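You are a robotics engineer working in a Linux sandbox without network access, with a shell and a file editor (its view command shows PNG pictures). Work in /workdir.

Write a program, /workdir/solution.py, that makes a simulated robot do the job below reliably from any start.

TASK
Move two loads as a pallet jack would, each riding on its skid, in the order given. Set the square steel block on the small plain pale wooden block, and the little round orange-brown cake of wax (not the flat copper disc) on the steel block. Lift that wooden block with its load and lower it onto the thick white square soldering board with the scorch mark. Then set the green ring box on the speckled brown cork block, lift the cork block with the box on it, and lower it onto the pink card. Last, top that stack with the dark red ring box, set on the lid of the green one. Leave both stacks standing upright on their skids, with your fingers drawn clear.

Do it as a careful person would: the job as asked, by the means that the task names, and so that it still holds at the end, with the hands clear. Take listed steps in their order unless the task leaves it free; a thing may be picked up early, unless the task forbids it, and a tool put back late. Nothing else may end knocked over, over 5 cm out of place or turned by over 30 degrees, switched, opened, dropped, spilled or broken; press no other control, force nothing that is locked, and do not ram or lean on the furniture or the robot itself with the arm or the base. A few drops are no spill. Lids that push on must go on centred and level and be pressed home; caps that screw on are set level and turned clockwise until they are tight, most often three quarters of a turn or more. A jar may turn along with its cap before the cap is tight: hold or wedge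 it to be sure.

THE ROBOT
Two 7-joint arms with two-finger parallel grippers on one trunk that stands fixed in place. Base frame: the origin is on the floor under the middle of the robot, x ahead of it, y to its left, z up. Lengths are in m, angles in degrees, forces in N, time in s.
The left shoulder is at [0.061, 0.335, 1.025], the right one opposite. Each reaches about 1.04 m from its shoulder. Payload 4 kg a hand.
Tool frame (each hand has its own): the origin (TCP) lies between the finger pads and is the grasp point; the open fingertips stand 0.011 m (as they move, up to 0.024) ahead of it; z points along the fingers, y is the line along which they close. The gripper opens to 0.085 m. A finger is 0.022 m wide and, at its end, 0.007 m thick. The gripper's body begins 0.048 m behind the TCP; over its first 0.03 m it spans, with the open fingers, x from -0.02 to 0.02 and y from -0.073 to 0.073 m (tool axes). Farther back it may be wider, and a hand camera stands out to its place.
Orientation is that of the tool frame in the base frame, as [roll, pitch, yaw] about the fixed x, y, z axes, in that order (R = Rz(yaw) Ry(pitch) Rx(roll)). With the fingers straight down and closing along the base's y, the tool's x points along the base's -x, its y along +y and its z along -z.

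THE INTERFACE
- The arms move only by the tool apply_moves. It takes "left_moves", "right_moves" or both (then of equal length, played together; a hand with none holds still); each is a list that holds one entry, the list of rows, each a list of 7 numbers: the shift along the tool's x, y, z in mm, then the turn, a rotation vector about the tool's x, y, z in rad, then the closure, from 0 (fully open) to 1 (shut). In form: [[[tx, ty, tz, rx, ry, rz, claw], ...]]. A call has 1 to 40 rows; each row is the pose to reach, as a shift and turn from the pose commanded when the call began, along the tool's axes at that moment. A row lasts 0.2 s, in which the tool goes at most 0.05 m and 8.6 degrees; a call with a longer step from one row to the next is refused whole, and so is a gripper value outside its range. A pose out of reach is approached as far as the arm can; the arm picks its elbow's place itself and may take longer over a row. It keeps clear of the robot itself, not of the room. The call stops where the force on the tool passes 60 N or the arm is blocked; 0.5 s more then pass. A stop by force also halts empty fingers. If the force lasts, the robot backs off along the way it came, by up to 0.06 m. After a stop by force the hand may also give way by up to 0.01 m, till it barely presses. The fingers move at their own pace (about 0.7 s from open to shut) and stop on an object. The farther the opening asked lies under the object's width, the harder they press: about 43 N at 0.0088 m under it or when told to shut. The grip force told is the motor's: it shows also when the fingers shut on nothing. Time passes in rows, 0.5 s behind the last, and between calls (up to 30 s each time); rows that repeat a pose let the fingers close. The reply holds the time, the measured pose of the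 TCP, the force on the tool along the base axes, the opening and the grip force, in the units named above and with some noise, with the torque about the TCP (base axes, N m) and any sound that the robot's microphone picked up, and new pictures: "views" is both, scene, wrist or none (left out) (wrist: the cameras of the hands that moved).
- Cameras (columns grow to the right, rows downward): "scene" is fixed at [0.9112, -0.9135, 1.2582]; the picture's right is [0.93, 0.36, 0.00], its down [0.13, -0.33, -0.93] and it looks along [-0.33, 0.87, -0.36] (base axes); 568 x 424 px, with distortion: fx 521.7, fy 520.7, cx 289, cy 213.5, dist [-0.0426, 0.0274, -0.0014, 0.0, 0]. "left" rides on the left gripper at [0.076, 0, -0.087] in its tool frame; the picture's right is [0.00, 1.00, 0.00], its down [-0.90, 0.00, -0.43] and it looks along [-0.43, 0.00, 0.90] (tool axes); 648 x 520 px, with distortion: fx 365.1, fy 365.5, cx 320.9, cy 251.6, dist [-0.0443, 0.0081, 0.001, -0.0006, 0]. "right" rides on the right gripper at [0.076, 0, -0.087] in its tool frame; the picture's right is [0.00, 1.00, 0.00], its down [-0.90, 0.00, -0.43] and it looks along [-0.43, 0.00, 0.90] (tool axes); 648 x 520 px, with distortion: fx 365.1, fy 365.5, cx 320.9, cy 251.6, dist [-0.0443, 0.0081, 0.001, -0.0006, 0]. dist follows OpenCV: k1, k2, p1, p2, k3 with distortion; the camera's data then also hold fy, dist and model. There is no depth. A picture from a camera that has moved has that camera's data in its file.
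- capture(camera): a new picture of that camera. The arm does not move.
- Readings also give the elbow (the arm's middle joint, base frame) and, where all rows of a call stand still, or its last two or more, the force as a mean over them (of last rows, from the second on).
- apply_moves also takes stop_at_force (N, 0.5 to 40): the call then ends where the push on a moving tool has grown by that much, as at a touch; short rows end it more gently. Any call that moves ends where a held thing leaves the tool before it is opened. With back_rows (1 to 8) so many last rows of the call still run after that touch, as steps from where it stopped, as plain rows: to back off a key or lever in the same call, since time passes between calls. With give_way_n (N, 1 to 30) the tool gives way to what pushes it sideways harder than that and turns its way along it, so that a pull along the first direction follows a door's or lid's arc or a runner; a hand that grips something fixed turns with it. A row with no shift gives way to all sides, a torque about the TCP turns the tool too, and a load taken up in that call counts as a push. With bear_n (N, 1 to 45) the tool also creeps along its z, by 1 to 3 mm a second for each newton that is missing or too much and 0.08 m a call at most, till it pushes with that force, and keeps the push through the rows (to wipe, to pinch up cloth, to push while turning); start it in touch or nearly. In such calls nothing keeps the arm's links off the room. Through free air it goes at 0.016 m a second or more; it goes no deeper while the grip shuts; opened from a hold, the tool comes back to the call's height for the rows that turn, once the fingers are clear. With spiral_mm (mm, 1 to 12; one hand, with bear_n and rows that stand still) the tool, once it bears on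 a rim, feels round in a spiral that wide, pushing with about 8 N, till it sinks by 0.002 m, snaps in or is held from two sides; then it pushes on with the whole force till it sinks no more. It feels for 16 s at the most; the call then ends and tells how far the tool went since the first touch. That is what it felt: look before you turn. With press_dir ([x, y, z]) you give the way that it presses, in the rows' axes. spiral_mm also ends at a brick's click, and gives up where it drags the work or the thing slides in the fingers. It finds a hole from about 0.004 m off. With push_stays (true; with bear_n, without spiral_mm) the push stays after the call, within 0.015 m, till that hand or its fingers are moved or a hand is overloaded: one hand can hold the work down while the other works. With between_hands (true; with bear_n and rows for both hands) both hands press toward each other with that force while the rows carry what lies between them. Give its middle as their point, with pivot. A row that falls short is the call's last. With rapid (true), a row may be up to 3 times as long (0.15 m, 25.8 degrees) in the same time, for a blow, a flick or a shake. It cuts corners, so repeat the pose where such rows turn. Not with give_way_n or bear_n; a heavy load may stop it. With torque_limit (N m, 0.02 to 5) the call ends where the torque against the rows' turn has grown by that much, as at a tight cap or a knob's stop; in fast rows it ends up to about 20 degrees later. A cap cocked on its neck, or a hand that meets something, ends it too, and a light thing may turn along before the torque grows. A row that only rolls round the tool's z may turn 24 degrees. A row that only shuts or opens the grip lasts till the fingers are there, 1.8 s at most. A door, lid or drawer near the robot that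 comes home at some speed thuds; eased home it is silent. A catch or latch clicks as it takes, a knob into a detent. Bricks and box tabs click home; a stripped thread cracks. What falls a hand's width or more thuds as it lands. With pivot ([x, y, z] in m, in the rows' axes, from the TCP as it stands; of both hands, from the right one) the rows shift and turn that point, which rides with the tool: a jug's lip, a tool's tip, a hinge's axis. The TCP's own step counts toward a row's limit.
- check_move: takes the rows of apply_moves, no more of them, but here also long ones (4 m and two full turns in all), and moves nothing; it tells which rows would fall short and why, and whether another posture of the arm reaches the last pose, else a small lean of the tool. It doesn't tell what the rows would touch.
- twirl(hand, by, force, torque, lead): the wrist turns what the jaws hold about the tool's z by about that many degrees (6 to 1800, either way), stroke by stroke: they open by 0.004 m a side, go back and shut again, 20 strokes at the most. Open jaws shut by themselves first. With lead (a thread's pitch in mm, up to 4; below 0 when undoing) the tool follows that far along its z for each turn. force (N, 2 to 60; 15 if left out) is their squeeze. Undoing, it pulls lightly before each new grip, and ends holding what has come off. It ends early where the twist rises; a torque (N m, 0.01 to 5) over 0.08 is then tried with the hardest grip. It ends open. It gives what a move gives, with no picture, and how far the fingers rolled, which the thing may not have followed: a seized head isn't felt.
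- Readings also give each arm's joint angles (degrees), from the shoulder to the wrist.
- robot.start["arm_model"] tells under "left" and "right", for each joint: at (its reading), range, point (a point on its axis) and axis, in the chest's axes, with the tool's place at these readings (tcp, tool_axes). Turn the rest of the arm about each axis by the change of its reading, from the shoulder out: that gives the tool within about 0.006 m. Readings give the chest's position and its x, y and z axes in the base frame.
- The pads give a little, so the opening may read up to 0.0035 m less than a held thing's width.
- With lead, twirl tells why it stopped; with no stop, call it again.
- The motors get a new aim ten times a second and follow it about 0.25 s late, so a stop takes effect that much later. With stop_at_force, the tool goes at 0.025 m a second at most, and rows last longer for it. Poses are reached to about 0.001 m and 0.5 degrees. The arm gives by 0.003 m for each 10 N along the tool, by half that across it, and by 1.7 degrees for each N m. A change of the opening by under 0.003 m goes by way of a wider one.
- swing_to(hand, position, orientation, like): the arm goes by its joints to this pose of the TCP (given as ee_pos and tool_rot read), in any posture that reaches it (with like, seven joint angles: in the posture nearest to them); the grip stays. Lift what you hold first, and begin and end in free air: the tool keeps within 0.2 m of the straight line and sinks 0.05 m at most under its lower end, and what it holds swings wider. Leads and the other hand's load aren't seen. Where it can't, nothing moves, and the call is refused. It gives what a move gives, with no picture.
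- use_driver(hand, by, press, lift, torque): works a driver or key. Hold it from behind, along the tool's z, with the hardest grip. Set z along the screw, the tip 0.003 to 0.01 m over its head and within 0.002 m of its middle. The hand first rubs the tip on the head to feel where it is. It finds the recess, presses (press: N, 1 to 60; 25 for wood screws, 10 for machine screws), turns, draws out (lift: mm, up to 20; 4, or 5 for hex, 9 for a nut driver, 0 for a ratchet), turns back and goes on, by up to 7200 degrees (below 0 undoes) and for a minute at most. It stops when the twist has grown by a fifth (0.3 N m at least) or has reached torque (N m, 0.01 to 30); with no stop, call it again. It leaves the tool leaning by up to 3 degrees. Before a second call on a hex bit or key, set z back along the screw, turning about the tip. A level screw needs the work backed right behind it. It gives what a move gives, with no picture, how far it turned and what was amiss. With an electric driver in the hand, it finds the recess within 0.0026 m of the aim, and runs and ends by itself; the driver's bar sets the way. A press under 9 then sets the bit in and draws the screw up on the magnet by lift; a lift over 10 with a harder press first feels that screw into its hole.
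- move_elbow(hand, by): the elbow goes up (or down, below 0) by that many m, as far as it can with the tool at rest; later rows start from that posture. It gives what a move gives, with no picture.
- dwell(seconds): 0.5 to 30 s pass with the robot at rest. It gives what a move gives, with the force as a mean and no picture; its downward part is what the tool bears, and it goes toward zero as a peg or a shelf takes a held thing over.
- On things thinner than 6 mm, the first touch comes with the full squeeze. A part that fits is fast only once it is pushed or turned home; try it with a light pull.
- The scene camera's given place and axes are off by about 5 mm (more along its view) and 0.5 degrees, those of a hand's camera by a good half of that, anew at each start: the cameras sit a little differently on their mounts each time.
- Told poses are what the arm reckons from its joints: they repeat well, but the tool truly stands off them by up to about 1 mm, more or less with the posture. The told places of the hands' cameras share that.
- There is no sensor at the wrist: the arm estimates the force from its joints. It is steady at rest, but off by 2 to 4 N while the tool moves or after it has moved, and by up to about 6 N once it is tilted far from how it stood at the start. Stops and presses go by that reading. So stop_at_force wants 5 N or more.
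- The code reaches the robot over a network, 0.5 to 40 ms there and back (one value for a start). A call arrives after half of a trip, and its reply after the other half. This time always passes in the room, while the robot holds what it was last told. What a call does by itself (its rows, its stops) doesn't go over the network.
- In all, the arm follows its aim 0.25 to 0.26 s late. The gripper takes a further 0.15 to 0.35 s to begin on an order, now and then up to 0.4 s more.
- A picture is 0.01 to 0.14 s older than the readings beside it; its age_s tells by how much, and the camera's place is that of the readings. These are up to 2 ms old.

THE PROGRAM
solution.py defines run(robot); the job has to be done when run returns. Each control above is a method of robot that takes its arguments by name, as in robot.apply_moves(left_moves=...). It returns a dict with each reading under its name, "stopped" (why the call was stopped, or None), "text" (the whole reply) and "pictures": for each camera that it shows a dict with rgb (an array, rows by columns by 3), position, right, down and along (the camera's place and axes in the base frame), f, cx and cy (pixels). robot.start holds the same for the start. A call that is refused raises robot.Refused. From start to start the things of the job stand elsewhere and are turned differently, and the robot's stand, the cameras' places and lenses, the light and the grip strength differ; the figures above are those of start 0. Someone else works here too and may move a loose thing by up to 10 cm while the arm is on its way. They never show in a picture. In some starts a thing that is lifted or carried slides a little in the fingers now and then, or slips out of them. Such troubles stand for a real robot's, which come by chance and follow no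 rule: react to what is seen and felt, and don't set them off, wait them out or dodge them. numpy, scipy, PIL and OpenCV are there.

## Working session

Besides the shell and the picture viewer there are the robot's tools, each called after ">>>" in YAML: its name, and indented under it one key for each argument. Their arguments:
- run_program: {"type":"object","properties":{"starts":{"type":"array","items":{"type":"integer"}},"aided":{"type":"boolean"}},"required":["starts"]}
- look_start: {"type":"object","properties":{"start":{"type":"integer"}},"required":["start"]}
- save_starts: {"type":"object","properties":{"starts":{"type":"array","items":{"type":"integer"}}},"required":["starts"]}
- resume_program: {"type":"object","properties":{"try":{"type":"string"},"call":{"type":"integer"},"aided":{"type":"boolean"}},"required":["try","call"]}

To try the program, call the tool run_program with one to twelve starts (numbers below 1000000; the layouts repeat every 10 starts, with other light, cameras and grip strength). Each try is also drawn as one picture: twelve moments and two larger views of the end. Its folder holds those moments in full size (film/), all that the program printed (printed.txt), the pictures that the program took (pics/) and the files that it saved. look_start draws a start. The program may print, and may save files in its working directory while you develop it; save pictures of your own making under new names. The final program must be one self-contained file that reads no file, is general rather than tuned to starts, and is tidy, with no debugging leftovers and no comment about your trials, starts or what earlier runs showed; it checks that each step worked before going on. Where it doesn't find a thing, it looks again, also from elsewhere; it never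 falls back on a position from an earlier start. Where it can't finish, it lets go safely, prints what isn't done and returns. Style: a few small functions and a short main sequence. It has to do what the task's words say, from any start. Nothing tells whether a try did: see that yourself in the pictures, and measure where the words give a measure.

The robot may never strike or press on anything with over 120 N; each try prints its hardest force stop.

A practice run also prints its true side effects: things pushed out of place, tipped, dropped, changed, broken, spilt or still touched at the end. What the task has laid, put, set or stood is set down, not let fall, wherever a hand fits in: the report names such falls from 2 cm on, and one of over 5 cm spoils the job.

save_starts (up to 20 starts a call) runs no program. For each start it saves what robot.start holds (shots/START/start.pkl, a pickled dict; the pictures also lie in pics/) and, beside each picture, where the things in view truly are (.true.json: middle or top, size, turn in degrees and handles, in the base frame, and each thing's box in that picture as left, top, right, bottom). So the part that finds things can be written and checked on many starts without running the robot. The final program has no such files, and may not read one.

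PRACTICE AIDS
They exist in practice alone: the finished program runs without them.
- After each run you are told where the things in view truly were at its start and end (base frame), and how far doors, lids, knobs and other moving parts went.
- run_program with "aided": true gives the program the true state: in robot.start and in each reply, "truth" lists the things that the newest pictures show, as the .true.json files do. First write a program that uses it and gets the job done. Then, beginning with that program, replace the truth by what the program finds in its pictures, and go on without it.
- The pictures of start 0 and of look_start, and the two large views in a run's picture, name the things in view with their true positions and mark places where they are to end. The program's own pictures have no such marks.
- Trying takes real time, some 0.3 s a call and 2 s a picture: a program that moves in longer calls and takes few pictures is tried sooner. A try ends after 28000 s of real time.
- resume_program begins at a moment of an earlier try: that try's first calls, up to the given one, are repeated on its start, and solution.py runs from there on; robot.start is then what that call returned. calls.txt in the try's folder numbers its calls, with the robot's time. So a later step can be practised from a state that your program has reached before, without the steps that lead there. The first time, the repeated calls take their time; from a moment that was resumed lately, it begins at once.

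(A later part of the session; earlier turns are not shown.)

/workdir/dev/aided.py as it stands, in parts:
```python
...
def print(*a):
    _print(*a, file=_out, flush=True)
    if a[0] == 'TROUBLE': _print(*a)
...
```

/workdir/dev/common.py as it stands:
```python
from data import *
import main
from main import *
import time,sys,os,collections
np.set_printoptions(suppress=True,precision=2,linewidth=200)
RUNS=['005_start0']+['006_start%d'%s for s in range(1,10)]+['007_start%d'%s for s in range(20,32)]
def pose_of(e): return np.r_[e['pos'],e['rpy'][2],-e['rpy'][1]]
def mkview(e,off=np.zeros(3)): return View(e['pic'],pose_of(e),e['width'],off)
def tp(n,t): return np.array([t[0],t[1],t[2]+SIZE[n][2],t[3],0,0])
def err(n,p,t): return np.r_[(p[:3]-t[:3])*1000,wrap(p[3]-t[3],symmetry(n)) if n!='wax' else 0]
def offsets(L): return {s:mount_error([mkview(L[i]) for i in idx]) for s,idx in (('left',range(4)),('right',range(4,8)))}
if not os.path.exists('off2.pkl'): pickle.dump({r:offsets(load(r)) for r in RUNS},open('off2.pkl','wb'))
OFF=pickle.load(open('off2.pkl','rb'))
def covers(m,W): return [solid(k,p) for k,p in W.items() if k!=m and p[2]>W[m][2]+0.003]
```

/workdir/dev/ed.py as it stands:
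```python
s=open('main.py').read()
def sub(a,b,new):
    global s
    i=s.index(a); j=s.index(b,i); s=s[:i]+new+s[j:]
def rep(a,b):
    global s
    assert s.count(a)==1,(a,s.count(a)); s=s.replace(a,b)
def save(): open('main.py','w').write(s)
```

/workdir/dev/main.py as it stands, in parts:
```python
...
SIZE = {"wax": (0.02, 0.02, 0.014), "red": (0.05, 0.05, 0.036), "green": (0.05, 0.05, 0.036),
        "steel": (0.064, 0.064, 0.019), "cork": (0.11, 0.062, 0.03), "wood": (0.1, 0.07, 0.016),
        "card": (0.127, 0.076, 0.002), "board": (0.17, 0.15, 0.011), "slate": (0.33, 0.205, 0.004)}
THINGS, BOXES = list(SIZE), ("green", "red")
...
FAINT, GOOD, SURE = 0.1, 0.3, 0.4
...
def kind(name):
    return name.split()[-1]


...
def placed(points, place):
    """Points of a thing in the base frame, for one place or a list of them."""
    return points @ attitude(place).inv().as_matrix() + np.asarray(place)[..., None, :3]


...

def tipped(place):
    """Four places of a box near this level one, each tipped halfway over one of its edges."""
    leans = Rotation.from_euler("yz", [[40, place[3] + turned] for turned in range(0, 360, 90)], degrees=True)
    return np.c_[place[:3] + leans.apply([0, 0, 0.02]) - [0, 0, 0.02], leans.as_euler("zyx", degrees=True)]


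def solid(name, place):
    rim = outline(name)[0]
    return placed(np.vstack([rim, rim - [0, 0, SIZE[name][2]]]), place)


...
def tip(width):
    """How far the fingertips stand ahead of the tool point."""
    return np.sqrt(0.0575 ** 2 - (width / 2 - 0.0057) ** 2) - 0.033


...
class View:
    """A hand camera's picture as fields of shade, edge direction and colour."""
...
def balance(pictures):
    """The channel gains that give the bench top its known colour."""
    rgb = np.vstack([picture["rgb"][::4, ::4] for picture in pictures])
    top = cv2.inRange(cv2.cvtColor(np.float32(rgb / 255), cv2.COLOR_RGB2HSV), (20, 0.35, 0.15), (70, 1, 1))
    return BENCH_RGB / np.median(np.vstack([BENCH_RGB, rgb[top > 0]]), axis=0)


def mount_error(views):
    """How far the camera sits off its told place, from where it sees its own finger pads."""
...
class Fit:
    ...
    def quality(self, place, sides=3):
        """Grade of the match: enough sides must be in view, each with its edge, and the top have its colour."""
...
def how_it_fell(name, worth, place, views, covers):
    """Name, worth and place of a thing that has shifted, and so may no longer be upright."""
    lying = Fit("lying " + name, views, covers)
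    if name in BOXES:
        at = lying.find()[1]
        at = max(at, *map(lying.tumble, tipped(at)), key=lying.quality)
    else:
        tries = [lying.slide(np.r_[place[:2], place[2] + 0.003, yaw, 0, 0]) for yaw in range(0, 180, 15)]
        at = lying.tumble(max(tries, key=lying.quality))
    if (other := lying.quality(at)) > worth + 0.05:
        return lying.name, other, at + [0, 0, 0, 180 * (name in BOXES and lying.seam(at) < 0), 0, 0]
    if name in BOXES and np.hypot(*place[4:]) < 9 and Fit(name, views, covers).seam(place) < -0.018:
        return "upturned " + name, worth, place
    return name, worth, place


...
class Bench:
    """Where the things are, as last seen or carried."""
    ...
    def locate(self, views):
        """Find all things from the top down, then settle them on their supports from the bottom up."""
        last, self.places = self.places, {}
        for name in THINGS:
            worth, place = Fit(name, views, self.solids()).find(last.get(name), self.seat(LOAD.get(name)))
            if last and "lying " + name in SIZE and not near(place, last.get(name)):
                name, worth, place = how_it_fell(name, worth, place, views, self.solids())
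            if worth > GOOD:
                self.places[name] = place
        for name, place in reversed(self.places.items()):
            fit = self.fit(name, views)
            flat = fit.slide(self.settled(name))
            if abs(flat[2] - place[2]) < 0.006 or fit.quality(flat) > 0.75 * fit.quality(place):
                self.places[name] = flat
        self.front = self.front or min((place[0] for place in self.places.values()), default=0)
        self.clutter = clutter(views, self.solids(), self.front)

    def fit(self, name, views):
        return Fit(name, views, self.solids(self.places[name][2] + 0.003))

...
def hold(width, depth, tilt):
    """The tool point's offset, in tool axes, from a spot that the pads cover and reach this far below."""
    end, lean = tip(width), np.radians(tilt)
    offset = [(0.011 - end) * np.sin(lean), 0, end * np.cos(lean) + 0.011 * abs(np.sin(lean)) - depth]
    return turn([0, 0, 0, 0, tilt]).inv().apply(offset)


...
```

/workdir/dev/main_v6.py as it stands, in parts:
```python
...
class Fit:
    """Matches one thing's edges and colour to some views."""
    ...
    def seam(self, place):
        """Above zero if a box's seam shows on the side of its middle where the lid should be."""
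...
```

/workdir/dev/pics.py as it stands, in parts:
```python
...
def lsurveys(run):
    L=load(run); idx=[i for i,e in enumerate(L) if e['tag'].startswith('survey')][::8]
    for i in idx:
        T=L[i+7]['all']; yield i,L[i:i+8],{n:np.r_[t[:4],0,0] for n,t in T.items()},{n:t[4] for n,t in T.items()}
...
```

```bash
cd /workdir/runs/034_start501; grep -v "   move" debug.txt | grep -v "found \(red\|card\|slate\)" | cut -c1-170 | head -150
```

```text
 309.3   FIND green 0.23 [  0.524  -0.06    0.897  48.986   9.849 -15.106]
 309.3 LOCATE 0 44 s missing ['green'] undone ['steel', 'green', 'cork', 'red']
 309.3    found wax [ 0.75  -0.059  0.917 -0.162  0.     0.   ] q 0.96 err [0.1 1.9 0. ] -0
 309.3    found steel [ 0.75  -0.061  0.903 85.513  0.     0.   ] q 0.54 err [0.  1.2 0.5] -0
 309.3    found cork [  0.539   0.02    0.883 115.597   0.      0.   ] q 0.57 err [-0.4  1.   0. ] -0
 309.3    found wood [  0.75   -0.07    0.884 175.984   0.      0.   ] q 0.13 err [-0.9 -5.1  0. ] -0
 309.3    found board [  0.751  -0.065   0.868 175.965   0.      0.   ] q 0.62 err [-0.2  0.5  0.5] -0
 309.3 PLAN ['steel', 'wax'] None right 0.085 [ 0.746 -0.06   0.908 -4.487 30.   ] [ 0.589  0.136  0.877 30.    30.   ]
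 343.5   grade 8 wax 1.45 upd err [-0.8  0.4  0. ] -0
 345.3   grade 9 steel 0.56  err [0.  1.2 0.5] -0
 345.3   grade 9 wax 1.34  err [-0.8  0.4  0. ] -0
 348.4   grade 10 steel 0.42  err [0.  1.2 0.5] -0
 348.4   grade 10 wax 1.13  err [-0.8  0.4  0. ] -0
 348.4    grip 0.0520 0.0641 27.8 [-1.2, 0.7, -0.1]
 376.3    grip 0.0853 0.0851 0.1 [-2.2, 2.6, 1.5]
 379.1 TROUBLE the steel has been set aside first
 407.7   FIND green 0.17 [ 0.518 -0.069  0.91  61.352 -9.914  6.281]
 407.7   FIND lying green 0.21 [ 0.524 -0.058  0.911 46.123  1.435 -7.261]
 407.7   SEAM lying green -0.084
 407.7   FIND wood 0.41 [  0.75   -0.069   0.884 176.203   0.      0.   ]
 407.7 LOCATE 12 49 s missing ['green'] undone ['steel', 'green', 'cork', 'red']
 407.7    found wax [ 0.59   0.14   0.886 34.325  0.     0.   ] q 0.99 err [0.5 1.3 0. ] 0
 407.7    found lying green [  0.53   -0.049   0.903 235.627   0.      0.   ] q 0.12 err [ 7.5 14.  -1. ] -81 TILT 43
 407.7    found steel [  0.592   0.14    0.872 120.854   0.      0.   ] q 0.56 err [0.6 1.6 0.5] -0
 407.7    found cork [  0.538   0.02    0.883 115.497   0.      0.   ] q 0.56 err [-0.5  0.7  0. ] -1
 407.7    found wood [  0.751  -0.063   0.884 175.875   0.      0.   ] q 0.59 err [-0.3  1.6  0. ] -0
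 407.7    found board [  0.751  -0.065   0.868 175.965   0.      0.   ] q 0.59 err [-0.4  0.4  0.5] -0
 407.7 PLAN ['wood'] None right 0.085 [ 0.748 -0.063  0.891 -4.125 30.   ] [ 0.59  -0.298  0.876  0.    30.   ]
 442.1   grade 20 wood 0.79 upd err [-1.   0.6  0. ] -0
 443.9   grade 21 wood 0.77  err [-1.   0.6  0. ] -0
 446.1   grade 22 wood 0.55  err [-1.   0.6  0. ] -0
 446.1    grip 0.0580 0.07 28.0 [-1.2, -0.4, -1.4]
 459.0    grip 0.0853 0.0851 0.0 [-3.6, 1.4, 0.6]
 461.9 TROUBLE the wood has been set aside first
 489.5   FIND green 0.26 [ 0.524 -0.062  0.899 47.861  4.727 -6.381]
 489.5   FIND lying green 0.27 [  0.517  -0.068   0.906  49.859   7.471 -13.655]
 489.5   SEAM lying green -0.055
 489.5 LOCATE 24 30 s missing ['green'] undone ['steel', 'wood', 'green', 'cork', 'red']
 489.5    found wax [ 0.59   0.14   0.886 34.325  0.     0.   ] q 1.03 err [0.4 1.3 0. ] 0
 489.5    found lying green [  0.533  -0.05    0.903 236.096   0.      0.   ] q 0.09 err [ 9.9 13.2 -1. ] -81 TILT 43
 489.5    found steel [  0.592   0.14    0.872 120.513   0.      0.   ] q 0.50 err [0.6 1.9 0.5] -0
 489.5    found cork [  0.539   0.02    0.883 116.094   0.      0.   ] q 0.57 err [-0.  1.  0.] 0
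 489.5    found wood [   0.593   -0.297    0.869 -180.219    0.       0.   ] q 0.56 err [ 0.  -0.1  0. ] -0
 489.5    found board [  0.751  -0.065   0.868 175.965   0.      0.   ] q 0.63 err [-0.4  0.5  0.5] -0
 489.5 PLAN ['steel', 'wax'] wood right 0.085 [ 0.59   0.139  0.877 30.513 20.   ] [ 0.591 -0.297  0.893 -0.219 20.   ]
 524.5   grade 32 wax 1.22 upd err [ 0.2 -0.5  0. ] 0
 526.3   grade 33 steel 0.59  err [0.6 1.9 0.5] -0
 526.3   grade 33 wax 1.21  err [ 0.2 -0.5  0. ] 0
 529.4   grade 34 steel 0.58  err [0.6 1.9 0.5] -0
 529.4   grade 34 wax 1.23  err [ 0.2 -0.5  0. ] 0
 529.4    grip 0.0520 0.0641 27.3 [0.1, 2.0, -0.2]
 536.2 TROUBLE the right hand did not arrive: stopped in row 16 (right hand): the held thing left the tool; the commanded pose is now the measured one
 564.7   FIND green 0.23 [ 0.523 -0.062  0.895 47.917  2.851 -5.658]
 564.7   FIND lying green 0.32 [  0.508  -0.075   0.894  55.476 -28.646  17.601]
 564.7   SEAM lying green -0.022
 564.7 LOCATE 35 40 s missing ['green'] undone ['steel', 'wood', 'green', 'cork', 'red']
 564.7    found wax [0.589 0.129 0.886 0.189 0.    0.   ] q 0.99 err [0.2 1.9 0. ] 0
 564.7    found lying green [  0.508  -0.075   0.894 235.476 -28.646  17.601] q 0.32 err [-14.7 -11.8 -10.3] -82 TILT 43
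 564.7    found steel [ 0.592  0.124  0.872 28.577  0.     0.   ] q 0.52 err [0.6 2.2 0.5] -0
 564.7    found cork [  0.538   0.02    0.883 115.696   0.      0.   ] q 0.60 err [-0.5  1.   0. ] -0
 564.7    found wood [   0.592   -0.297    0.869 -180.       0.       0.   ] q 0.56 err [-0.7 -0.   0. ] 0
 564.7    found board [  0.751  -0.064   0.868 175.965   0.      0.   ] q 0.61 err [-0.4  0.6  0.5] -0
 564.7 PLAN ['steel', 'wax'] wood right 0.085 [ 0.589  0.123  0.877 28.577 20.   ] [ 0.59  -0.297  0.893  0.    20.   ]
 599.7   grade 43 wax 1.18 upd err [-0.   0.2  0. ] 0
 601.5   grade 44 steel 0.58  err [0.6 2.2 0.5] -0
 601.5   grade 44 wax 1.17  err [-0.   0.2  0. ] 0
 604.6   grade 45 steel 0.58  err [0.6 2.2 0.5] -0
 604.6   grade 45 wax 1.22  err [-0.   0.2  0. ] 0
 604.6    grip 0.0520 0.0641 28.3 [0.1, 1.7, -0.2]
 639.8   grade 46 wood 0.41  err [-0.7 -0.   0. ] 0
 647.3    grip 0.0853 0.0851 0.1 [-3.0, 0.8, -1.6]
 651.8   grade 47 wax 1.06 upd err [-0.9 -0.5  0. ] -0
 654.2 PLAN ['wood', 'steel', 'wax'] board right 0.085 [ 0.59  -0.297  0.876  0.    30.   ] [ 0.748 -0.064  0.891 -4.035 30.   ]
 657.0   grade 48 steel 0.71 upd err [-0.5 -0.   0.5] 0
 657.0   grade 48 wax 1.41 upd err [-1.2 -0.4  0. ] -0
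 658.6   grade 49 wood 0.54  err [-0.7 -0.   0. ] 0
 658.6   grade 49 steel 0.64  err [-0.5 -0.   0.5] 0
 658.6   grade 49 wax 1.45  err [-1.2 -0.4  0. ] -0
 662.5   grade 50 wood 0.47  err [-0.7 -0.   0. ] 0
 662.5   grade 50 steel 0.45  err [-0.5 -0.   0.5] 0
 662.5   grade 50 wax 1.04  err [-1.2 -0.4  0. ] -0
 662.5    grip 0.0580 0.07 27.8 [-0.7, -0.2, -0.1]
 686.6   grade 51 board 0.83  err [-0.4  0.6  0.5] -0
 694.6    grip 0.0853 0.0851 0.0 [-0.4, 1.0, -1.0]
 698.8   grade 52 steel 0.45 upd err [-1.4 -4.3  0.5] -0
 698.8   grade 52 wax 1.33 upd err [-0.8  0.3  0. ] -0
 703.0 PLAN ['lying green'] None left 0.074 [   0.519   -0.07     0.894 -124.524  -15.   ] [  0.584   0.146   0.885 -45.     55.   ]
 710.5   grade 53 lying green 0.19 upd err [-14.7 -11.8 -10.3] -82 TILT 43
 710.5 TROUBLE the lying green is not as it should be
 738.7   FIND green 0.39 [  0.511  -0.073   0.898  58.839 -28.625  29.498]
 738.7   FIND lying green 0.22 [ 0.524 -0.059  0.911 46.732  1.537 -6.86 ]
 738.7   SEAM lying green -0.090
 738.7 LOCATE 54 32 s missing ['green'] undone ['green', 'cork', 'red']
 738.7    found wax [  0.75   -0.055   0.917 -32.423   0.      0.   ] q 0.97 err [0.2 1.6 0. ] -0
 738.7    found lying green [  0.531  -0.049   0.903 235.555   0.      0.   ] q 0.12 err [ 7.7 14.3 -1. ] -81 TILT 43
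 738.7    found steel [ 0.749 -0.061  0.903 -4.377  0.     0.   ] q 0.54 err [-0.1  1.   0.5] -0
 738.7    found cork [  0.538   0.02    0.883 115.795   0.      0.   ] q 0.57 err [-0.6  1.   0. ] -0
 738.7    found wood [  0.751  -0.062   0.884 175.746   0.      0.   ] q 0.43 err [0.1 1.2 0. ] -0
 738.7    found board [  0.751  -0.064   0.868 175.965   0.      0.   ] q 0.61 err [-0.2  0.7  0.5] -0
 738.7 PLAN ['lying green'] None left 0.074 [   0.529   -0.051    0.891 -124.445  -15.   ] [  0.584   0.146   0.885 -45.     55.   ]
 775.7   grade 62 lying green 0.02 upd err [ 7.7 14.3 -1. ] -81 TILT 43
 775.7 TROUBLE the lying green is not as it should be
 804.9   FIND green 0.27 [ 0.524 -0.061  0.899 47.688  4.129 -5.479]
 804.9   FIND lying green 0.23 [ 0.519 -0.067  0.906 48.297 -5.123  2.632]
 804.9   SEAM lying green -0.056
 804.9 LOCATE 63 35 s missing ['green'] undone ['green', 'cork', 'red']
 804.9    found wax [  0.75   -0.055   0.917 -32.423   0.      0.   ] q 1.00 err [0.3 1.6 0. ] -0
 804.9    found lying green [  0.533  -0.049   0.903 236.14    0.      0.   ] q 0.09 err [10.  13.6 -1. ] -81 TILT 43
 804.9    found steel [ 0.749 -0.061  0.903 -4.548  0.     0.   ] q 0.49 err [-0.1  1.4  0.5] -1
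 804.9    found cork [  0.539   0.02    0.883 115.597   0.      0.   ] q 0.56 err [0.  1.2 0. ] -0
 804.9    found wood [  0.752  -0.061   0.884 175.746   0.      0.   ] q 0.46 err [0.5 2.  0. ] -0
 804.9    found board [  0.751  -0.064   0.868 175.965   0.      0.   ] q 0.62 err [-0.2  0.6  0.5] -0
 804.9 PLAN ['lying green'] None left 0.074 [   0.532   -0.052    0.891 -123.86   -15.   ] [  0.584   0.146   0.885 -45.     55.   ]
 841.9   grade 71 lying green 0.02 upd err [10.  13.6 -1. ] -81 TILT 43
 841.9 TROUBLE the lying green is not as it should be
 870.2   FIND green 0.20 [ 0.52  -0.06   0.895 48.239 -2.637 -6.625]
 870.2   FIND lying green 0.32 [  0.508  -0.075   0.893  55.446 -29.255  17.827]
 870.2   SEAM lying green -0.026
 870.2 LOCATE 72 33 s missing ['green'] undone ['green', 'cork', 'red']
 870.2    found wax [  0.751  -0.055   0.917 -32.423   0.      0.   ] q 0.84 err [0.8 2.2 0. ] -0
 870.2    found lying green [  0.508  -0.075   0.893 235.446 -29.255  17.827] q 0.32 err [-15.3 -12.  -10.5] -82 TILT 43
 870.2    found steel [ 0.748 -0.061  0.903 -4.548  0.     0.   ] q 0.49 err [-0.9  1.5  0.5] -1
 870.2    found cork [  0.538   0.02    0.883 115.795   0.      0.   ] q 0.56 err [-0.8  1.1  0. ] -0
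 870.2    found wood [  0.751  -0.061   0.884 176.293   0.      0.   ] q 0.43 err [-0.2  2.2  0. ] 0
 870.2    found board [  0.75   -0.065   0.868 175.708   0.      0.   ] q 0.56 err [-0.9  0.5  0.5] -0
 870.2 PLAN ['lying green'] None left 0.074 [   0.518   -0.07     0.891 -124.554  -15.   ] [  0.584   0.146   0.885 -45.     55.   ]
 907.2   grade 80 lying green 0.20 upd err [-15.3 -12.  -10.5] -82 TILT 43
 907.2 TROUBLE the lying green is not as it should be
 935.4   FIND green 0.20 [  0.517  -0.068   0.909  60.128 -18.501  11.697]
 935.4   FIND lying green 0.22 [ 0.524 -0.059  0.911 46.661  0.429 -6.066]
 935.4   SEAM lying green -0.092
 935.4 LOCATE 81 32 s missing ['green'] undone ['green', 'cork', 'red']
 935.4    found wax [  0.75   -0.056   0.917 -32.423   0.      0.   ] q 0.85 err [0.  1.3 0. ] -0
 935.4    found lying green [  0.53   -0.049   0.903 234.548   0.      0.   ] q 0.11 err [ 7.2 14.1 -1. ] -82 TILT 43
 935.4    found steel [ 0.748 -0.061  0.903 -4.206  0.     0.   ] q 0.50 err [-0.6  1.1  0.5] -0
 935.4    found cork [  0.538   0.02    0.883 115.696   0.      0.   ] q 0.51 err [-1.1  0.7  0. ] -0
 935.4    found wood [  0.752  -0.06    0.884 177.059   0.      0.   ] q 0.43 err [0.9 3.1 0. ] 1
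 935.4    found board [  0.751  -0.064   0.868 176.029   0.      0.   ] q 0.59 err [-0.5  0.6  0.5] 0
 935.4 PLAN ['lying green'] None left 0.074 [   0.531   -0.048    0.89  -125.452    5.   ] [  0.586   0.144   0.89  -45.     55.   ]
 972.2   grade 89 lying green 0.06 upd err [ 7.2 14.1 -1. ] -82 TILT 43
 973.8   grade 90 lying green 0.05  err [ 7.2 14.1 -1. ] -82 TILT 43
 977.7   grade 91 lying green -0.04  err [ 7.2 14.1 -1. ] -82 TILT 43
 977.7    grip 0.0440 0.0496 21.3 [0.0, 1.9, 0.6]
1002.9    grip 0.0740 0.0739 0.0 [0.5, 4.8, 4.1]
1006.1 TROUBLE the lying green has been set aside first
1033.8   FIND lying green 0.09 [ 0.882 -0.001  0.972 90.477  1.668  0.907]
1033.8   SEAM green 0.052
1033.8 LOCATE 93 23 s missing [] undone ['green', 'cork', 'red']
1033.8    found wax [  0.751  -0.055   0.917 -32.423   0.      0.   ] q 0.94 err [0.7 1.8 0. ] -0
1033.8    found green [ 0.604  0.128  0.889 46.75   0.     0.   ] q 0.58 err [0.1 1.9 0. ] -0
```

```bash
cd /workdir/dev && cat r1.txt | cut -c1-200; cat > e92.py <<'EOF'
from ed import *
sub('def tipped(place):','def solid(name','''def lean(place):
    return np.hypot(*place[4:])


def tipped(place):
    """Four places of a box with about the same middle, each tipped halfway over one of its edges."""
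    leans = Rotation.from_euler("yz", [[40, place[3] + turned] for turned in range(0, 360, 90)], degrees=True)
    return np.c_[placed([0, 0, -0.022], place) + leans.apply([0, 0, 0.022]), leans.as_euler("zyx", degrees=True)]


''')
rep('np.hypot(*place[4:]) < 9','lean(place) < 9')
rep('''            if abs(flat[2] - place[2]) < 0.006 or fit.quality(flat) > 0.75 * fit.quality(place):''',
'''            if abs(flat[2] - place[2]) < 0.006 and lean(place) < 30 or fit.quality(flat) > 0.75 * fit.quality(place):''')
rep('''    end, lean = tip(width), np.radians(tilt)
    offset = [(0.011 - end) * np.sin(lean), 0, end * np.cos(lean) + 0.011 * abs(np.sin(lean)) - depth]''',
'''    end, angle = tip(width), np.radians(tilt)
    offset = [(0.011 - end) * np.sin(angle), 0, end * np.cos(angle) + 0.011 * abs(np.sin(angle)) - depth]''')
save()
EOF
python3 e92.py; awk 'length>120' main.py; grep -n "\blean\b" main.py; cat > t54.py <<'EOF'
from pics import *
for run in sys.argv[1:]:
    for i,S,T,tilt in list(lsurveys(run))[1:]:
        vs=[]
        for own in (S[:4],S[4:]):
            g=balance([e['pic'] for e in own]); m=mount_error([View(e['pic'],e['pose'],e['width'],g) for e in own]); vs+=[View(e['pic'],e['pose'],e['width'],g,m) for e in own]
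        c=Bench(); c.front=0.5; c.places={k:p.copy() for k,p in S[0]['places'].items()}; t=time.time(); c.locate(vs)
        out=[]
        for n,p in c.places.items():
            if kind(n) in BOXES+('wax',) and kind(n) in T and (tilt[kind(n)]>3 or ' ' in n or lean(p)>3):
                tc=T[kind(n)][:3]-[0,0,SIZE[kind(n)][2]/2]
                out.append('%s xy-err %s yaw %.0f lean %.0f q %.2f true tilt %.0f'%(n,(1000*(placed([0,0,-SIZE[n][2]/2],p)[0]-tc))[:2].round().tolist(),p[3],lean(p),c.fit(n,vs).quality(p),tilt[kind(n)]))
        print(run,i,'missing',[n for n in THINGS if n not in map(kind,c.places)],out,flush=True)
EOF
python3 t54.py 034_start501
```

```text
013_start50 16 ['wax', 'wood', 'green', 'cork', 'red'] missing [] {} 8s
013_start50 32 ['wood', 'green', 'cork', 'red'] missing [] {} 3s
013_start50 43 ['steel', 'wax', 'wood', 'green', 'cork', 'red'] missing [] {} 29s
013_start50 56 ['steel', 'wax', 'wood', 'green', 'cork', 'red'] missing [] {'lying wax': [-1.0, 1.0, 3.0, np.float64(91.0)]} 19s
013_start50 69 ['steel', 'wax', 'wood', 'green', 'cork', 'red'] missing [] {'lying wax': [-1.0, 2.0, 3.0, np.float64(91.0)]} 25s
013_start50 82 ['steel', 'wax', 'wood', 'green', 'cork', 'red'] missing [] {} 14s
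013_start50 95 ['steel', 'wax', 'wood', 'green', 'cork', 'red'] missing [] {'lying wax': [-2.0, 2.0, 3.0, np.float64(91.0)]} 20s
013_start50 106 ['steel', 'wax', 'wood', 'green', 'cork', 'red'] missing [] {'lying wax': [-1.0, 1.0, 3.0, np.float64(91.0)]} 10s
013_start50 119 ['steel', 'wax', 'wood', 'green', 'cork', 'red'] missing [] {'lying wax': [-1.0, 4.0, 3.0, np.float64(91.0)]} 10s
013_start50 132 ['steel', 'wax', 'wood', 'green', 'cork', 'red'] missing [] {'lying wax': [-1.0, 1.0, 3.0, np.float64(91.0)]} 9s
013_start50 142 ['steel', 'wax', 'wood', 'green', 'cork', 'red'] missing [] {'lying wax': [-1.0, 1.0, 3.0, np.float64(91.0)]} 7s
013_start50 152 ['steel', 'wax', 'wood', 'green', 'cork', 'red'] missing [] {'lying wax': [-1.0, 4.0, 3.0, np.float64(91.0)]} 7s
013_start50 162 ['steel', 'wax', 'wood', 'green', 'cork', 'red'] missing [] {'lying wax': [-1.0, 4.0, 3.0, np.float64(91.0)]} 7s
013_start50 172 ['steel', 'wax', 'wood', 'green', 'cork', 'red'] missing [] {'lying wax': [-1.0, 1.0, 3.0, np.float64(91.0)]} 7s
013_start50 182 ['steel', 'wax', 'wood', 'green', 'cork', 'red'] missing [] {'lying wax': [-1.0, 1.0, 3.0, np.float64(91.0)]} 7s
013_start52 16 ['wax', 'wood', 'green', 'cork', 'red'] missing [] {} 5s
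013_start52 32 ['steel', 'wood', 'green', 'cork', 'red'] missing [] {} 18s
013_start52 45 ['wood', 'green', 'cork', 'red'] missing [] {} 13s
013_start52 58 ['wood', 'green', 'cork', 'red'] missing [] {} 11s
013_start52 71 ['green', 'cork', 'red'] missing [] {} 2s
013_start52 81 ['green', 'cork', 'red'] missing [] {} 22s
013_start52 92 ['green', 'cork', 'red'] missing [] {'lying green': [-4.0, -3.0, 1.0, np.float64(90.0)]} 29s
013_start52 104 ['green', 'cork', 'red'] missing [] {} 19s
013_start52 121 ['cork', 'red'] missing [] {} 29s
013_start52 137 ['red'] missing [] {'upturned red': [-2.0, 2.0, -11.0, np.float64(180.0)]} 18s
013_start52 149 ['red'] missing [] {'lying red': [2.0, 6.0, 1.0, np.float64(90.0)], 'card': [-8.0, 1.0, 0.0, np.float64(0.0)]} 24s
013_start52 160 ['red'] missing [] {'lying red': [2.0, 7.0, 1.0, np.float64(90.0)]} 22s
013_start52 171 ['red'] missing [] {'lying red': [1.0, 7.0, 1.0, np.float64(90.0)]} 22s
013_start52 183 ['red'] missing [] {} 25s
013_start52 197 [] missing [] {} 3s
013_start53 16 ['wax', 'wood', 'green', 'cork', 'red'] missing [] {'lying wax': [2.0, 0.0, 3.0, np.float64(91.0)]} 9s
013_start53 26 ['wax', 'wood', 'green', 'cork', 'red'] missing [] {'lying wax': [3.0, -1.0, 3.0, np.float64(91.0)], 'wood': [7.0, 1.0, 0.0, np.float64(0.0)]} 13s
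013_start53 35 ['wax', 'wood', 'green', 'cork', 'red'] missing [] {'lying wax': [3.0, -1.0, 3.0, np.float64(91.0)], 'wood': [7.0, 0.0, 0.0, np.float64(0.0)]} 11s
013_start53 45 ['wax', 'wood', 'green', 'cork', 'red'] missing [] {'wood': [7.0, 0.0, 0.0, np.float64(0.0)]} 13s
013_start53 57 ['wax', 'wood', 'green', 'cork', 'red'] missing [] {'wood': [8.0, 1.0, 0.0, np.float64(0.0)]} 5s
013_start53 73 ['wood', 'green', 'cork', 'red'] missing [] {} 17s
013_start53 89 ['green', 'cork', 'red'] missing [] {'lying green': [0.0, -3.0, 1.0, np.float64(90.0)]} 36s
013_start53 101 ['green', 'cork', 'red'] missing [] {'upturned green': [3.0, 0.0, 0.0, np.float64(0.0)]} 26s
013_start53 123 ['red'] missing [] {'upturned red': [1.0, 2.0, -11.0, np.float64(180.0)]} 24s
013_start53 135 ['red'] missing [] {'lying red': [7.0, 3.0, 1.0, np.float64(90.0)]} 21s
013_start53 147 ['red'] missing [] {'lying red': [539.0, -468.0, -19.0, np.float64(31.0)]} 26s
013_start53 155 ['red'] missing [] {'lying red': [528.0, 517.0, 2.0, np.float64(31.0)]} 27s
013_start53 163 ['red'] missing [] {'lying red': [553.0, 184.0, 31.0, np.float64(31.0)]} 26s
013_start53 171 ['red'] missing [] {'lying red': [468.0, 511.0, 14.0, np.float64(31.0)]} 26s
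013_start53 179 ['red'] missing [] {'lying red': [544.0, 477.0, -21.0, np.float64(31.0)]} 29s
013_start54 9 ['steel', 'wax', 'wood', 'green', 'cork', 'red'] missing [] {} 3s
013_start54 25 ['wax', 'wood', 'green', 'cork', 'red'] missing [] {} 6s
013_start54 41 ['steel', 'wax', 'wood', 'green', 'cork', 'red'] missing [] {'steel': [-2.0, 2.0, -10.0, np.float64(17.0)]} 32s
013_start54 54 ['wax', 'wood', 'green', 'cork', 'red'] missing [] {'wood': [28.0, 14.0, -7.0, np.float64(9.0)]} 16s
013_start54 66 ['steel', 'wax', 'wood', 'green', 'cork', 'red'] missing [] {} 20s
013_start54 79 ['steel', 'wax', 'wood', 'green', 'cork', 'red'] missing [] {} 13s
013_start54 88 ['steel', 'wax', 'wood', 'green', 'cork', 'red'] missing [] {} 13s
013_start54 97 ['steel', 'wax', 'wood', 'green', 'cork', 'red'] missing [] {} 2s
013_start54 114 ['steel', 'wax', 'wood', 'green', 'cork', 'red'] missing [] {} 21s
013_start54 133 ['steel', 'wood', 'green', 'cork', 'red'] missing [] {'wax': [-5.0, 7.0, 23.0, np.float64(9.0)], 'steel': [-54.0, -56.0, 19.0, np.float64(21.0)]} 5s
013_start54 144 ['steel', 'wax', 'wood', 'green', 'cork', 'red'] missing [] {'wax': [5.0, -7.0, -22.0, np.float64(9.0)]} 15s
013_start54 155 ['steel', 'wax', 'wood', 'green', 'cork', 'red'] missing [] {'wax': [4.0, -9.0, -22.0, np.float64(9.0)]} 3s
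013_start54 166 ['steel', 'wax', 'wood', 'green', 'cork', 'red'] missing [] {'wax': [3.0, -11.0, -22.0, np.float64(9.0)]} 13s
013_start54 176 ['steel', 'wax', 'wood', 'green', 'cork', 'red'] missing [] {'wax': [5.0, -8.0, -22.0, np.float64(9.0)], 'wood': [-5.0, 3.0, 8.0, np.float64(9.0)]} 3s
013_start54 186 ['steel', 'wax', 'wood', 'green', 'cork', 'red'] missing [] {'wax': [4.0, -8.0, -22.0, np.float64(9.0)], 'wood': [-1.0, 2.0, -6.0, np.float64(9.0)]} 3s
014_start50 21 ['steel', 'wax', 'wood', 'green', 'cork', 'red'] missing [] {'lying wax': [-1.0, 1.0, 3.0, np.float64(91.0)]} 38s
014_start50 32 ['steel', 'wax', 'wood', 'green', 'cork', 'red'] missing [] {'lying wax': [-1.0, 1.0, 3.0, np.float64(91.0)], 'wood': [1.0, -3.0, -8.0, np.float64(13.0)]} 6s
014_start50 41 ['steel', 'wax', 'wood', 'green', 'cork', 'red'] missing [] {'lying wax': [-1.0, 1.0, 3.0, np.float64(91.0)], 'wood': [2.0, -3.0, -8.0, np.float64(13.0)]} 6s
014_start50 51 ['steel', 'wax', 'wood', 'green', 'cork', 'red'] missing [] {'lying wax': [-1.0, 1.0, 3.0, np.float64(91.0)], 'wood': [-0.0, 1.0, -8.0, np.float64(13.0)]} 6s
014_start50 61 ['steel', 'wax', 'wood', 'green', 'cork', 'red'] missing [] {'lying wax': [-1.0, 1.0, 3.0, np.float64(91.0)], 'wood': [1.0, -3.0, -8.0, np.float64(13.0)]} 6s
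014_start50 71 ['steel', 'wax', 'wood', 'green', 'cork', 'red'] missing [] {'lying wax': [-1.0, 0.0, 3.0, np.float64(91.0)], 'wood': [3.0, -3.0, -8.0, np.float64(13.0)]} 8s
014_start50 81 ['steel', 'wax', 'wood', 'green', 'cork', 'red'] missing [] {'lying wax': [-1.0, 1.0, 3.0, np.float64(91.0)], 'wood': [0.0, 1.0, -8.0, np.float64(13.0)]} 6s
014_start50 91 ['steel', 'wax', 'wood', 'green', 'cork', 'red'] missing [] {'lying wax': [-1.0, 1.0, 3.0, np.float64(91.0)], 'wood': [2.0, -3.0, -8.0, np.float64(13.0)]} 6s
014_start50 101 ['steel', 'wax', 'wood', 'green', 'cork', 'red'] missing [] {'lying wax': [-1.0, 0.0, 3.0, np.float64(91.0)], 'wood': [3.0, -3.0, -8.0, np.float64(13.0)]} 7s
014_start50 111 ['steel', 'wax', 'wood', 'green', 'cork', 'red'] missing [] {'lying wax': [-1.0, 0.0, 3.0, np.float64(91.0)], 'wood': [0.0, 1.0, -8.0, np.float64(13.0)]} 6s
014_start50 121 ['steel', 'wax', 'wood', 'green', 'cork', 'red'] missing [] {'lying wax': [-1.0, 1.0, 3.0, np.float64(91.0)], 'wood': [1.0, -3.0, -8.0, np.float64(13.0)]} 7s
014_start50 131 ['steel', 'wax', 'wood', 'green', 'cork', 'red'] missing [] {'lying wax': [-1.0, 0.0, 3.0, np.float64(91.0)], 'wood': [3.0, -3.0, -8.0, np.float64(13.0)]} 7s
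014_start50 141 ['steel', 'wax', 'wood', 'green', 'cork', 'red'] missing [] {'lying wax': [-1.0, 0.0, 3.0, np.float64(91.0)], 'wood': [0.0, 1.0, -8.0, np.float64(13.0)]} 6s
014_start50 151 ['steel', 'wax', 'wood', 'green', 'cork', 'red'] missing [] {'lying wax': [-1.0, 1.0, 3.0, np.float64(91.0)], 'wood': [1.0, -2.0, -8.0, np.float64(13.0)]} 7s
014_start50 161 ['steel', 'wax', 'wood', 'green', 'cork', 'red'] missing [] {'lying wax': [-1.0, 0.0, 3.0, np.float64(91.0)], 'wood': [2.0, -3.0, -8.0, np.float64(13.0)]} 7s
014_start54 21 ['steel', 'wax', 'wood', 'green', 'cork', 'red'] missing [] {'lying wax': [-6.0, 11.0, 40.0, np.float64(91.0)]} 25s
014_start54 32 ['steel', 'wax', 'wood', 'green', 'cork', 'red'] missing ['steel'] {'lying wax': [-331.0, 619.0, 65.0, np.float64(91.0)], 'wood': [-5.0, -3.0, 17.0, np.float64(22.0)]} 36s
014_start54 40 ['steel', 'wax', 'wood', 'green', 'cork', 'red'] missing [] {'lying wax': [-305.0, 497.0, 3.0, np.float64(91.0)], 'steel': [-1.0, -1.0, -7.0, np.float64(21.0)], 'wood': [-5.0, -4.0, 20.
014_start54 49 ['steel', 'wax', 'wood', 'green', 'cork', 'red'] missing [] {'lying wax': [-304.0, 608.0, 3.0, np.float64(91.0)]} 26s
014_start54 60 ['steel', 'wax', 'wood', 'green', 'cork', 'red'] missing [] {'lying wax': [-337.0, 614.0, 75.0, np.float64(92.0)]} 18s
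014_start54 71 ['steel', 'wax', 'wood', 'green', 'cork', 'red'] missing [] {'lying wax': [-319.0, 598.0, 3.0, np.float64(91.0)]} 18s
014_start54 82 ['steel', 'wax', 'wood', 'green', 'cork', 'red'] missing [] {'lying wax': [-322.0, 597.0, 3.0, np.float64(91.0)]} 19s
014_start54 93 ['steel', 'wax', 'wood', 'green', 'cork', 'red'] missing [] {'lying wax': [-357.0, 611.0, 64.0, np.float64(91.0)], 'wood': [-6.0, 3.0, 7.0, np.float64(15.0)]} 20s
014_start54 104 ['steel', 'wax', 'wood', 'green', 'cork', 'red'] missing ['steel'] {'lying wax': [-336.0, 594.0, 3.0, np.float64(91.0)], 'wood': [-7.0, 3.0, 8.0, np.float64(14.0)]} 19s
014_start54 112 ['steel', 'wax', 'wood', 'green', 'cork', 'red'] missing ['steel'] {'lying wax': [-335.0, 595.0, 3.0, np.float64(91.0)], 'wood': [-6.0, 4.0, 8.0, np.float64(14.0)]} 18s
014_start54 120 ['steel', 'wax', 'wood', 'green', 'cork', 'red'] missing ['steel'] {'lying wax': [-121.0, -37.0, 74.0, np.float64(91.0)], 'wood': [-8.0, 4.0, 8.0, np.float64(14.0)]} 19s
014_start54 128 ['steel', 'wax', 'wood', 'green', 'cork', 'red'] missing [] {'lying wax': [-336.0, 596.0, -3.0, np.float64(91.0)], 'steel': [27.0, 501.0, 66.0, np.float64(15.0)], 'wood': [-7.0, 3.0, 8
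014_start54 136 ['steel', 'wax', 'wood', 'green', 'cork', 'red'] missing [] {'lying wax': [-335.0, 593.0, 3.0, np.float64(91.0)], 'wood': [-6.0, 3.0, 8.0, np.float64(14.0)]} 18s
014_start54 147 ['steel', 'wax', 'wood', 'green', 'cork', 'red'] missing [] {'lying wax': [-363.0, 610.0, 3.0, np.float64(91.0)], 'wood': [-8.0, 3.0, 8.0, np.float64(13.0)]} 8s
014_start54 159 ['steel', 'wax', 'wood', 'green', 'cork', 'red'] missing [] {'lying wax': [-345.0, 588.0, 3.0, np.float64(91.0)]} 19s
014_start56 10 ['steel', 'wax', 'wood', 'green', 'cork', 'red'] missing [] {} 5s
014_start56 31 ['wood', 'green', 'cork', 'red'] missing [] {} 21s
014_start56 61 [] missing [] {} 3s
4:its lean about the base's y and x; a hand's pose is the tool point, its heading and its forward tilt.
105:def lean(place):
306:        """The best place near this one at any height and lean."""
394:    if name in BOXES and lean(place) < 9 and Fit(name, views, covers).seam(place) < -0.018:
486:            if abs(flat[2] - place[2]) < 0.006 and lean(place) < 30 or fit.quality(flat) > 0.75 * fit.quality(place):
034_start501 12 missing [] ['lying green xy-err [-2.0, -2.0] yaw 236 lean 48 q 0.44 true tilt 43']
034_start501 24 missing [] ['lying green xy-err [-2.0, -2.0] yaw 238 lean 49 q 0.42 true tilt 43']
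034_start501 35 missing [] ['lying green xy-err [-2.0, -2.0] yaw 237 lean 48 q 0.41 true tilt 43']
034_start501 54 missing [] ['lying green xy-err [-2.0, -1.0] yaw 236 lean 48 q 0.46 true tilt 43']
034_start501 63 missing [] ['lying green xy-err [-1.0, -1.0] yaw 237 lean 48 q 0.39 true tilt 43']
034_start501 72 missing [] ['lying green xy-err [-2.0, -2.0] yaw 237 lean 48 q 0.40 true tilt 43']
034_start501 81 missing [] ['lying green xy-err [-2.0, -1.0] yaw 236 lean 47 q 0.43 true tilt 43']
034_start501 93 missing [] []
034_start501 116 missing [] []
```

```bash
cd /workdir/dev && cat > t55.py <<'EOF'
from pics import *
import main_v6
run='013_start53'
ims=[]
for i,S,T,tilt in list(lsurveys(run))[1:]:
    if i not in (89,101,123,135,147,155,163): continue
    for M in (main_v6,main):
        vs=[]
        for own in (S[:4],S[4:]):
            g=M.balance([e['pic'] for e in own]); m=M.mount_error([M.View(e['pic'],e['pose'],e['width'],g) for e in own]); vs+=[M.View(e['pic'],e['pose'],e['width'],g,m) for e in own]
        c=M.Bench(); c.front=0.5; c.places={k:p.copy() for k,p in S[0]['places'].items()}; c.locate(vs)
        print(i,M.__name__,[(n,p.round(3).tolist(),'q %.2f'%c.fit(n,vs).quality(p),'seam %.3f'%M.Fit(n if n.startswith('lying') else kind(n),vs).seam(p),T[kind(n)][:3].round(3).tolist(),float(tilt[kind(n)])) for n,p in c.places.items() if kind(n) in BOXES and ' ' in n],flush=True)
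    if i in (101,147): ims+=[S[k]['pic']['rgb'][:,:,::-1] for k in (4,5,7)]
cv2.imwrite('m.png',np.vstack([np.hstack(ims[i:i+3]) for i in range(0,len(ims),3)]))
EOF
python3 t55.py
```

```text
89 main_v6 [('lying green', [0.58, -0.076, 0.903, 260.073, 0.0, 0.0], 'q 0.33', 'seam 0.236', [0.58, -0.073, 0.902], 90.0)]
89 main [('lying green', [0.58, -0.076, 0.903, 260.073, 0.0, 0.0], 'q 0.33', 'seam 0.236', [0.58, -0.073, 0.902], 90.0)]
101 main_v6 [('upturned green', [0.625, 0.2, 0.889, -0.438, 0.0, 0.0], 'q 0.62', 'seam -0.131', [0.622, 0.2, 0.889], 0.0)]
101 main [('upturned green', [0.625, 0.2, 0.889, -0.438, 0.0, 0.0], 'q 0.62', 'seam -0.131', [0.622, 0.2, 0.889], 0.0)]
123 main_v6 [('upturned red', [0.593, -0.304, 0.889, 85.223, 0.0, 0.0], 'q 0.46', 'seam -0.038', [0.592, -0.306, 0.9], 180.0)]
123 main [('upturned red', [0.593, -0.304, 0.889, 85.223, 0.0, 0.0], 'q 0.46', 'seam -0.038', [0.592, -0.306, 0.9], 180.0)]
135 main_v6 [('lying red', [0.638, 0.196, 0.903, 30.5, 0.0, 0.0], 'q 0.57', 'seam 0.166', [0.631, 0.193, 0.902], 90.0)]
135 main [('lying red', [0.638, 0.196, 0.903, 30.55, 0.0, 0.0], 'q 0.57', 'seam 0.165', [0.631, 0.193, 0.902], 90.0)]
147 main_v6 []
147 main [('lying red', [0.955, -0.666, 0.912, 0.366, 57.29, 0.063], 'q 0.47', 'seam 0.012', [0.416, -0.197, 0.931], 31.0)]
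155 main_v6 []
155 main [('lying red', [0.962, 0.32, 0.935, 178.582, 57.983, 21.919], 'q 0.34', 'seam 0.001', [0.416, -0.197, 0.931], 31.0)]
163 main_v6 []
163 main [('lying red', [0.97, -0.014, 0.96, -2.312, 56.386, 4.219], 'q 0.73', 'seam 0.004', [0.416, -0.197, 0.931], 31.0)]
```

View /workdir/dev/m.png

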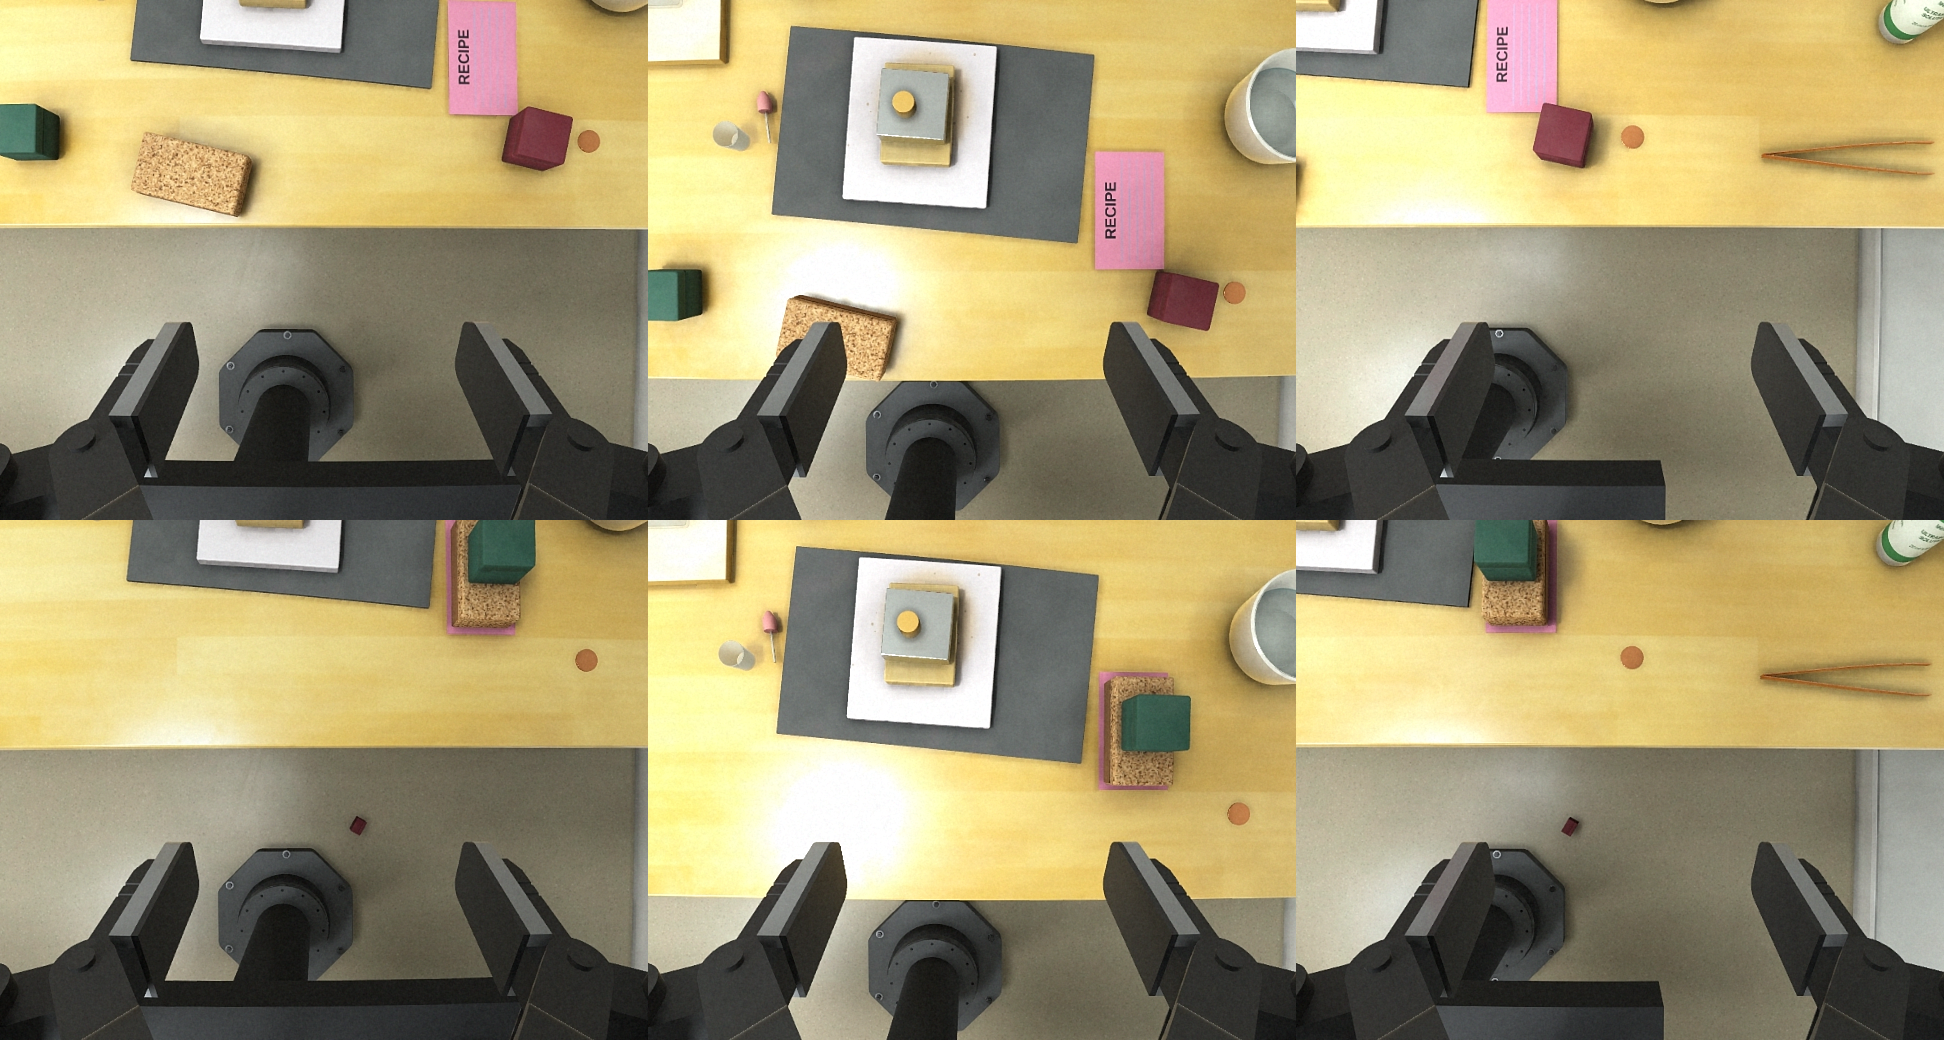

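```bash
cd /workdir/dev && cat > e93.py <<'EOF'
from ed import *
rep('''        at = max(at, *map(lying.tumble, tipped(at)), key=lying.quality)
''','''        leaning = map(lying.tumble, tipped(at) if worth < SURE else [])
        at = max([at, *(found for found in leaning if abs(lying.seam(found)) > 0.025)], key=lying.quality)
''')
rep('''    if name in BOXES and lean(place) < 9 and Fit(name, views, covers).seam(place) < -0.018:
''','''    # A slanting top or a very dark seam is a lid ajar, not a box on its head.
    if name in BOXES and lean(place) < 9 and -0.075 < Fit(name, views, covers).seam(place) < -0.018:
''')
save()
EOF
python3 e93.py; awk 'length>120' main.py; (python3 t54.py 013_start53 013_start52 > r1.txt &  python3 t54.py 034_start501 027_start403 029_start405 021_start239 > r2.txt; wait); cat r1.txt r2.txt
```

```text
Still running in the background as job /tmp/bash_jobs.1000/bd17c115908e (pid 9395).
```

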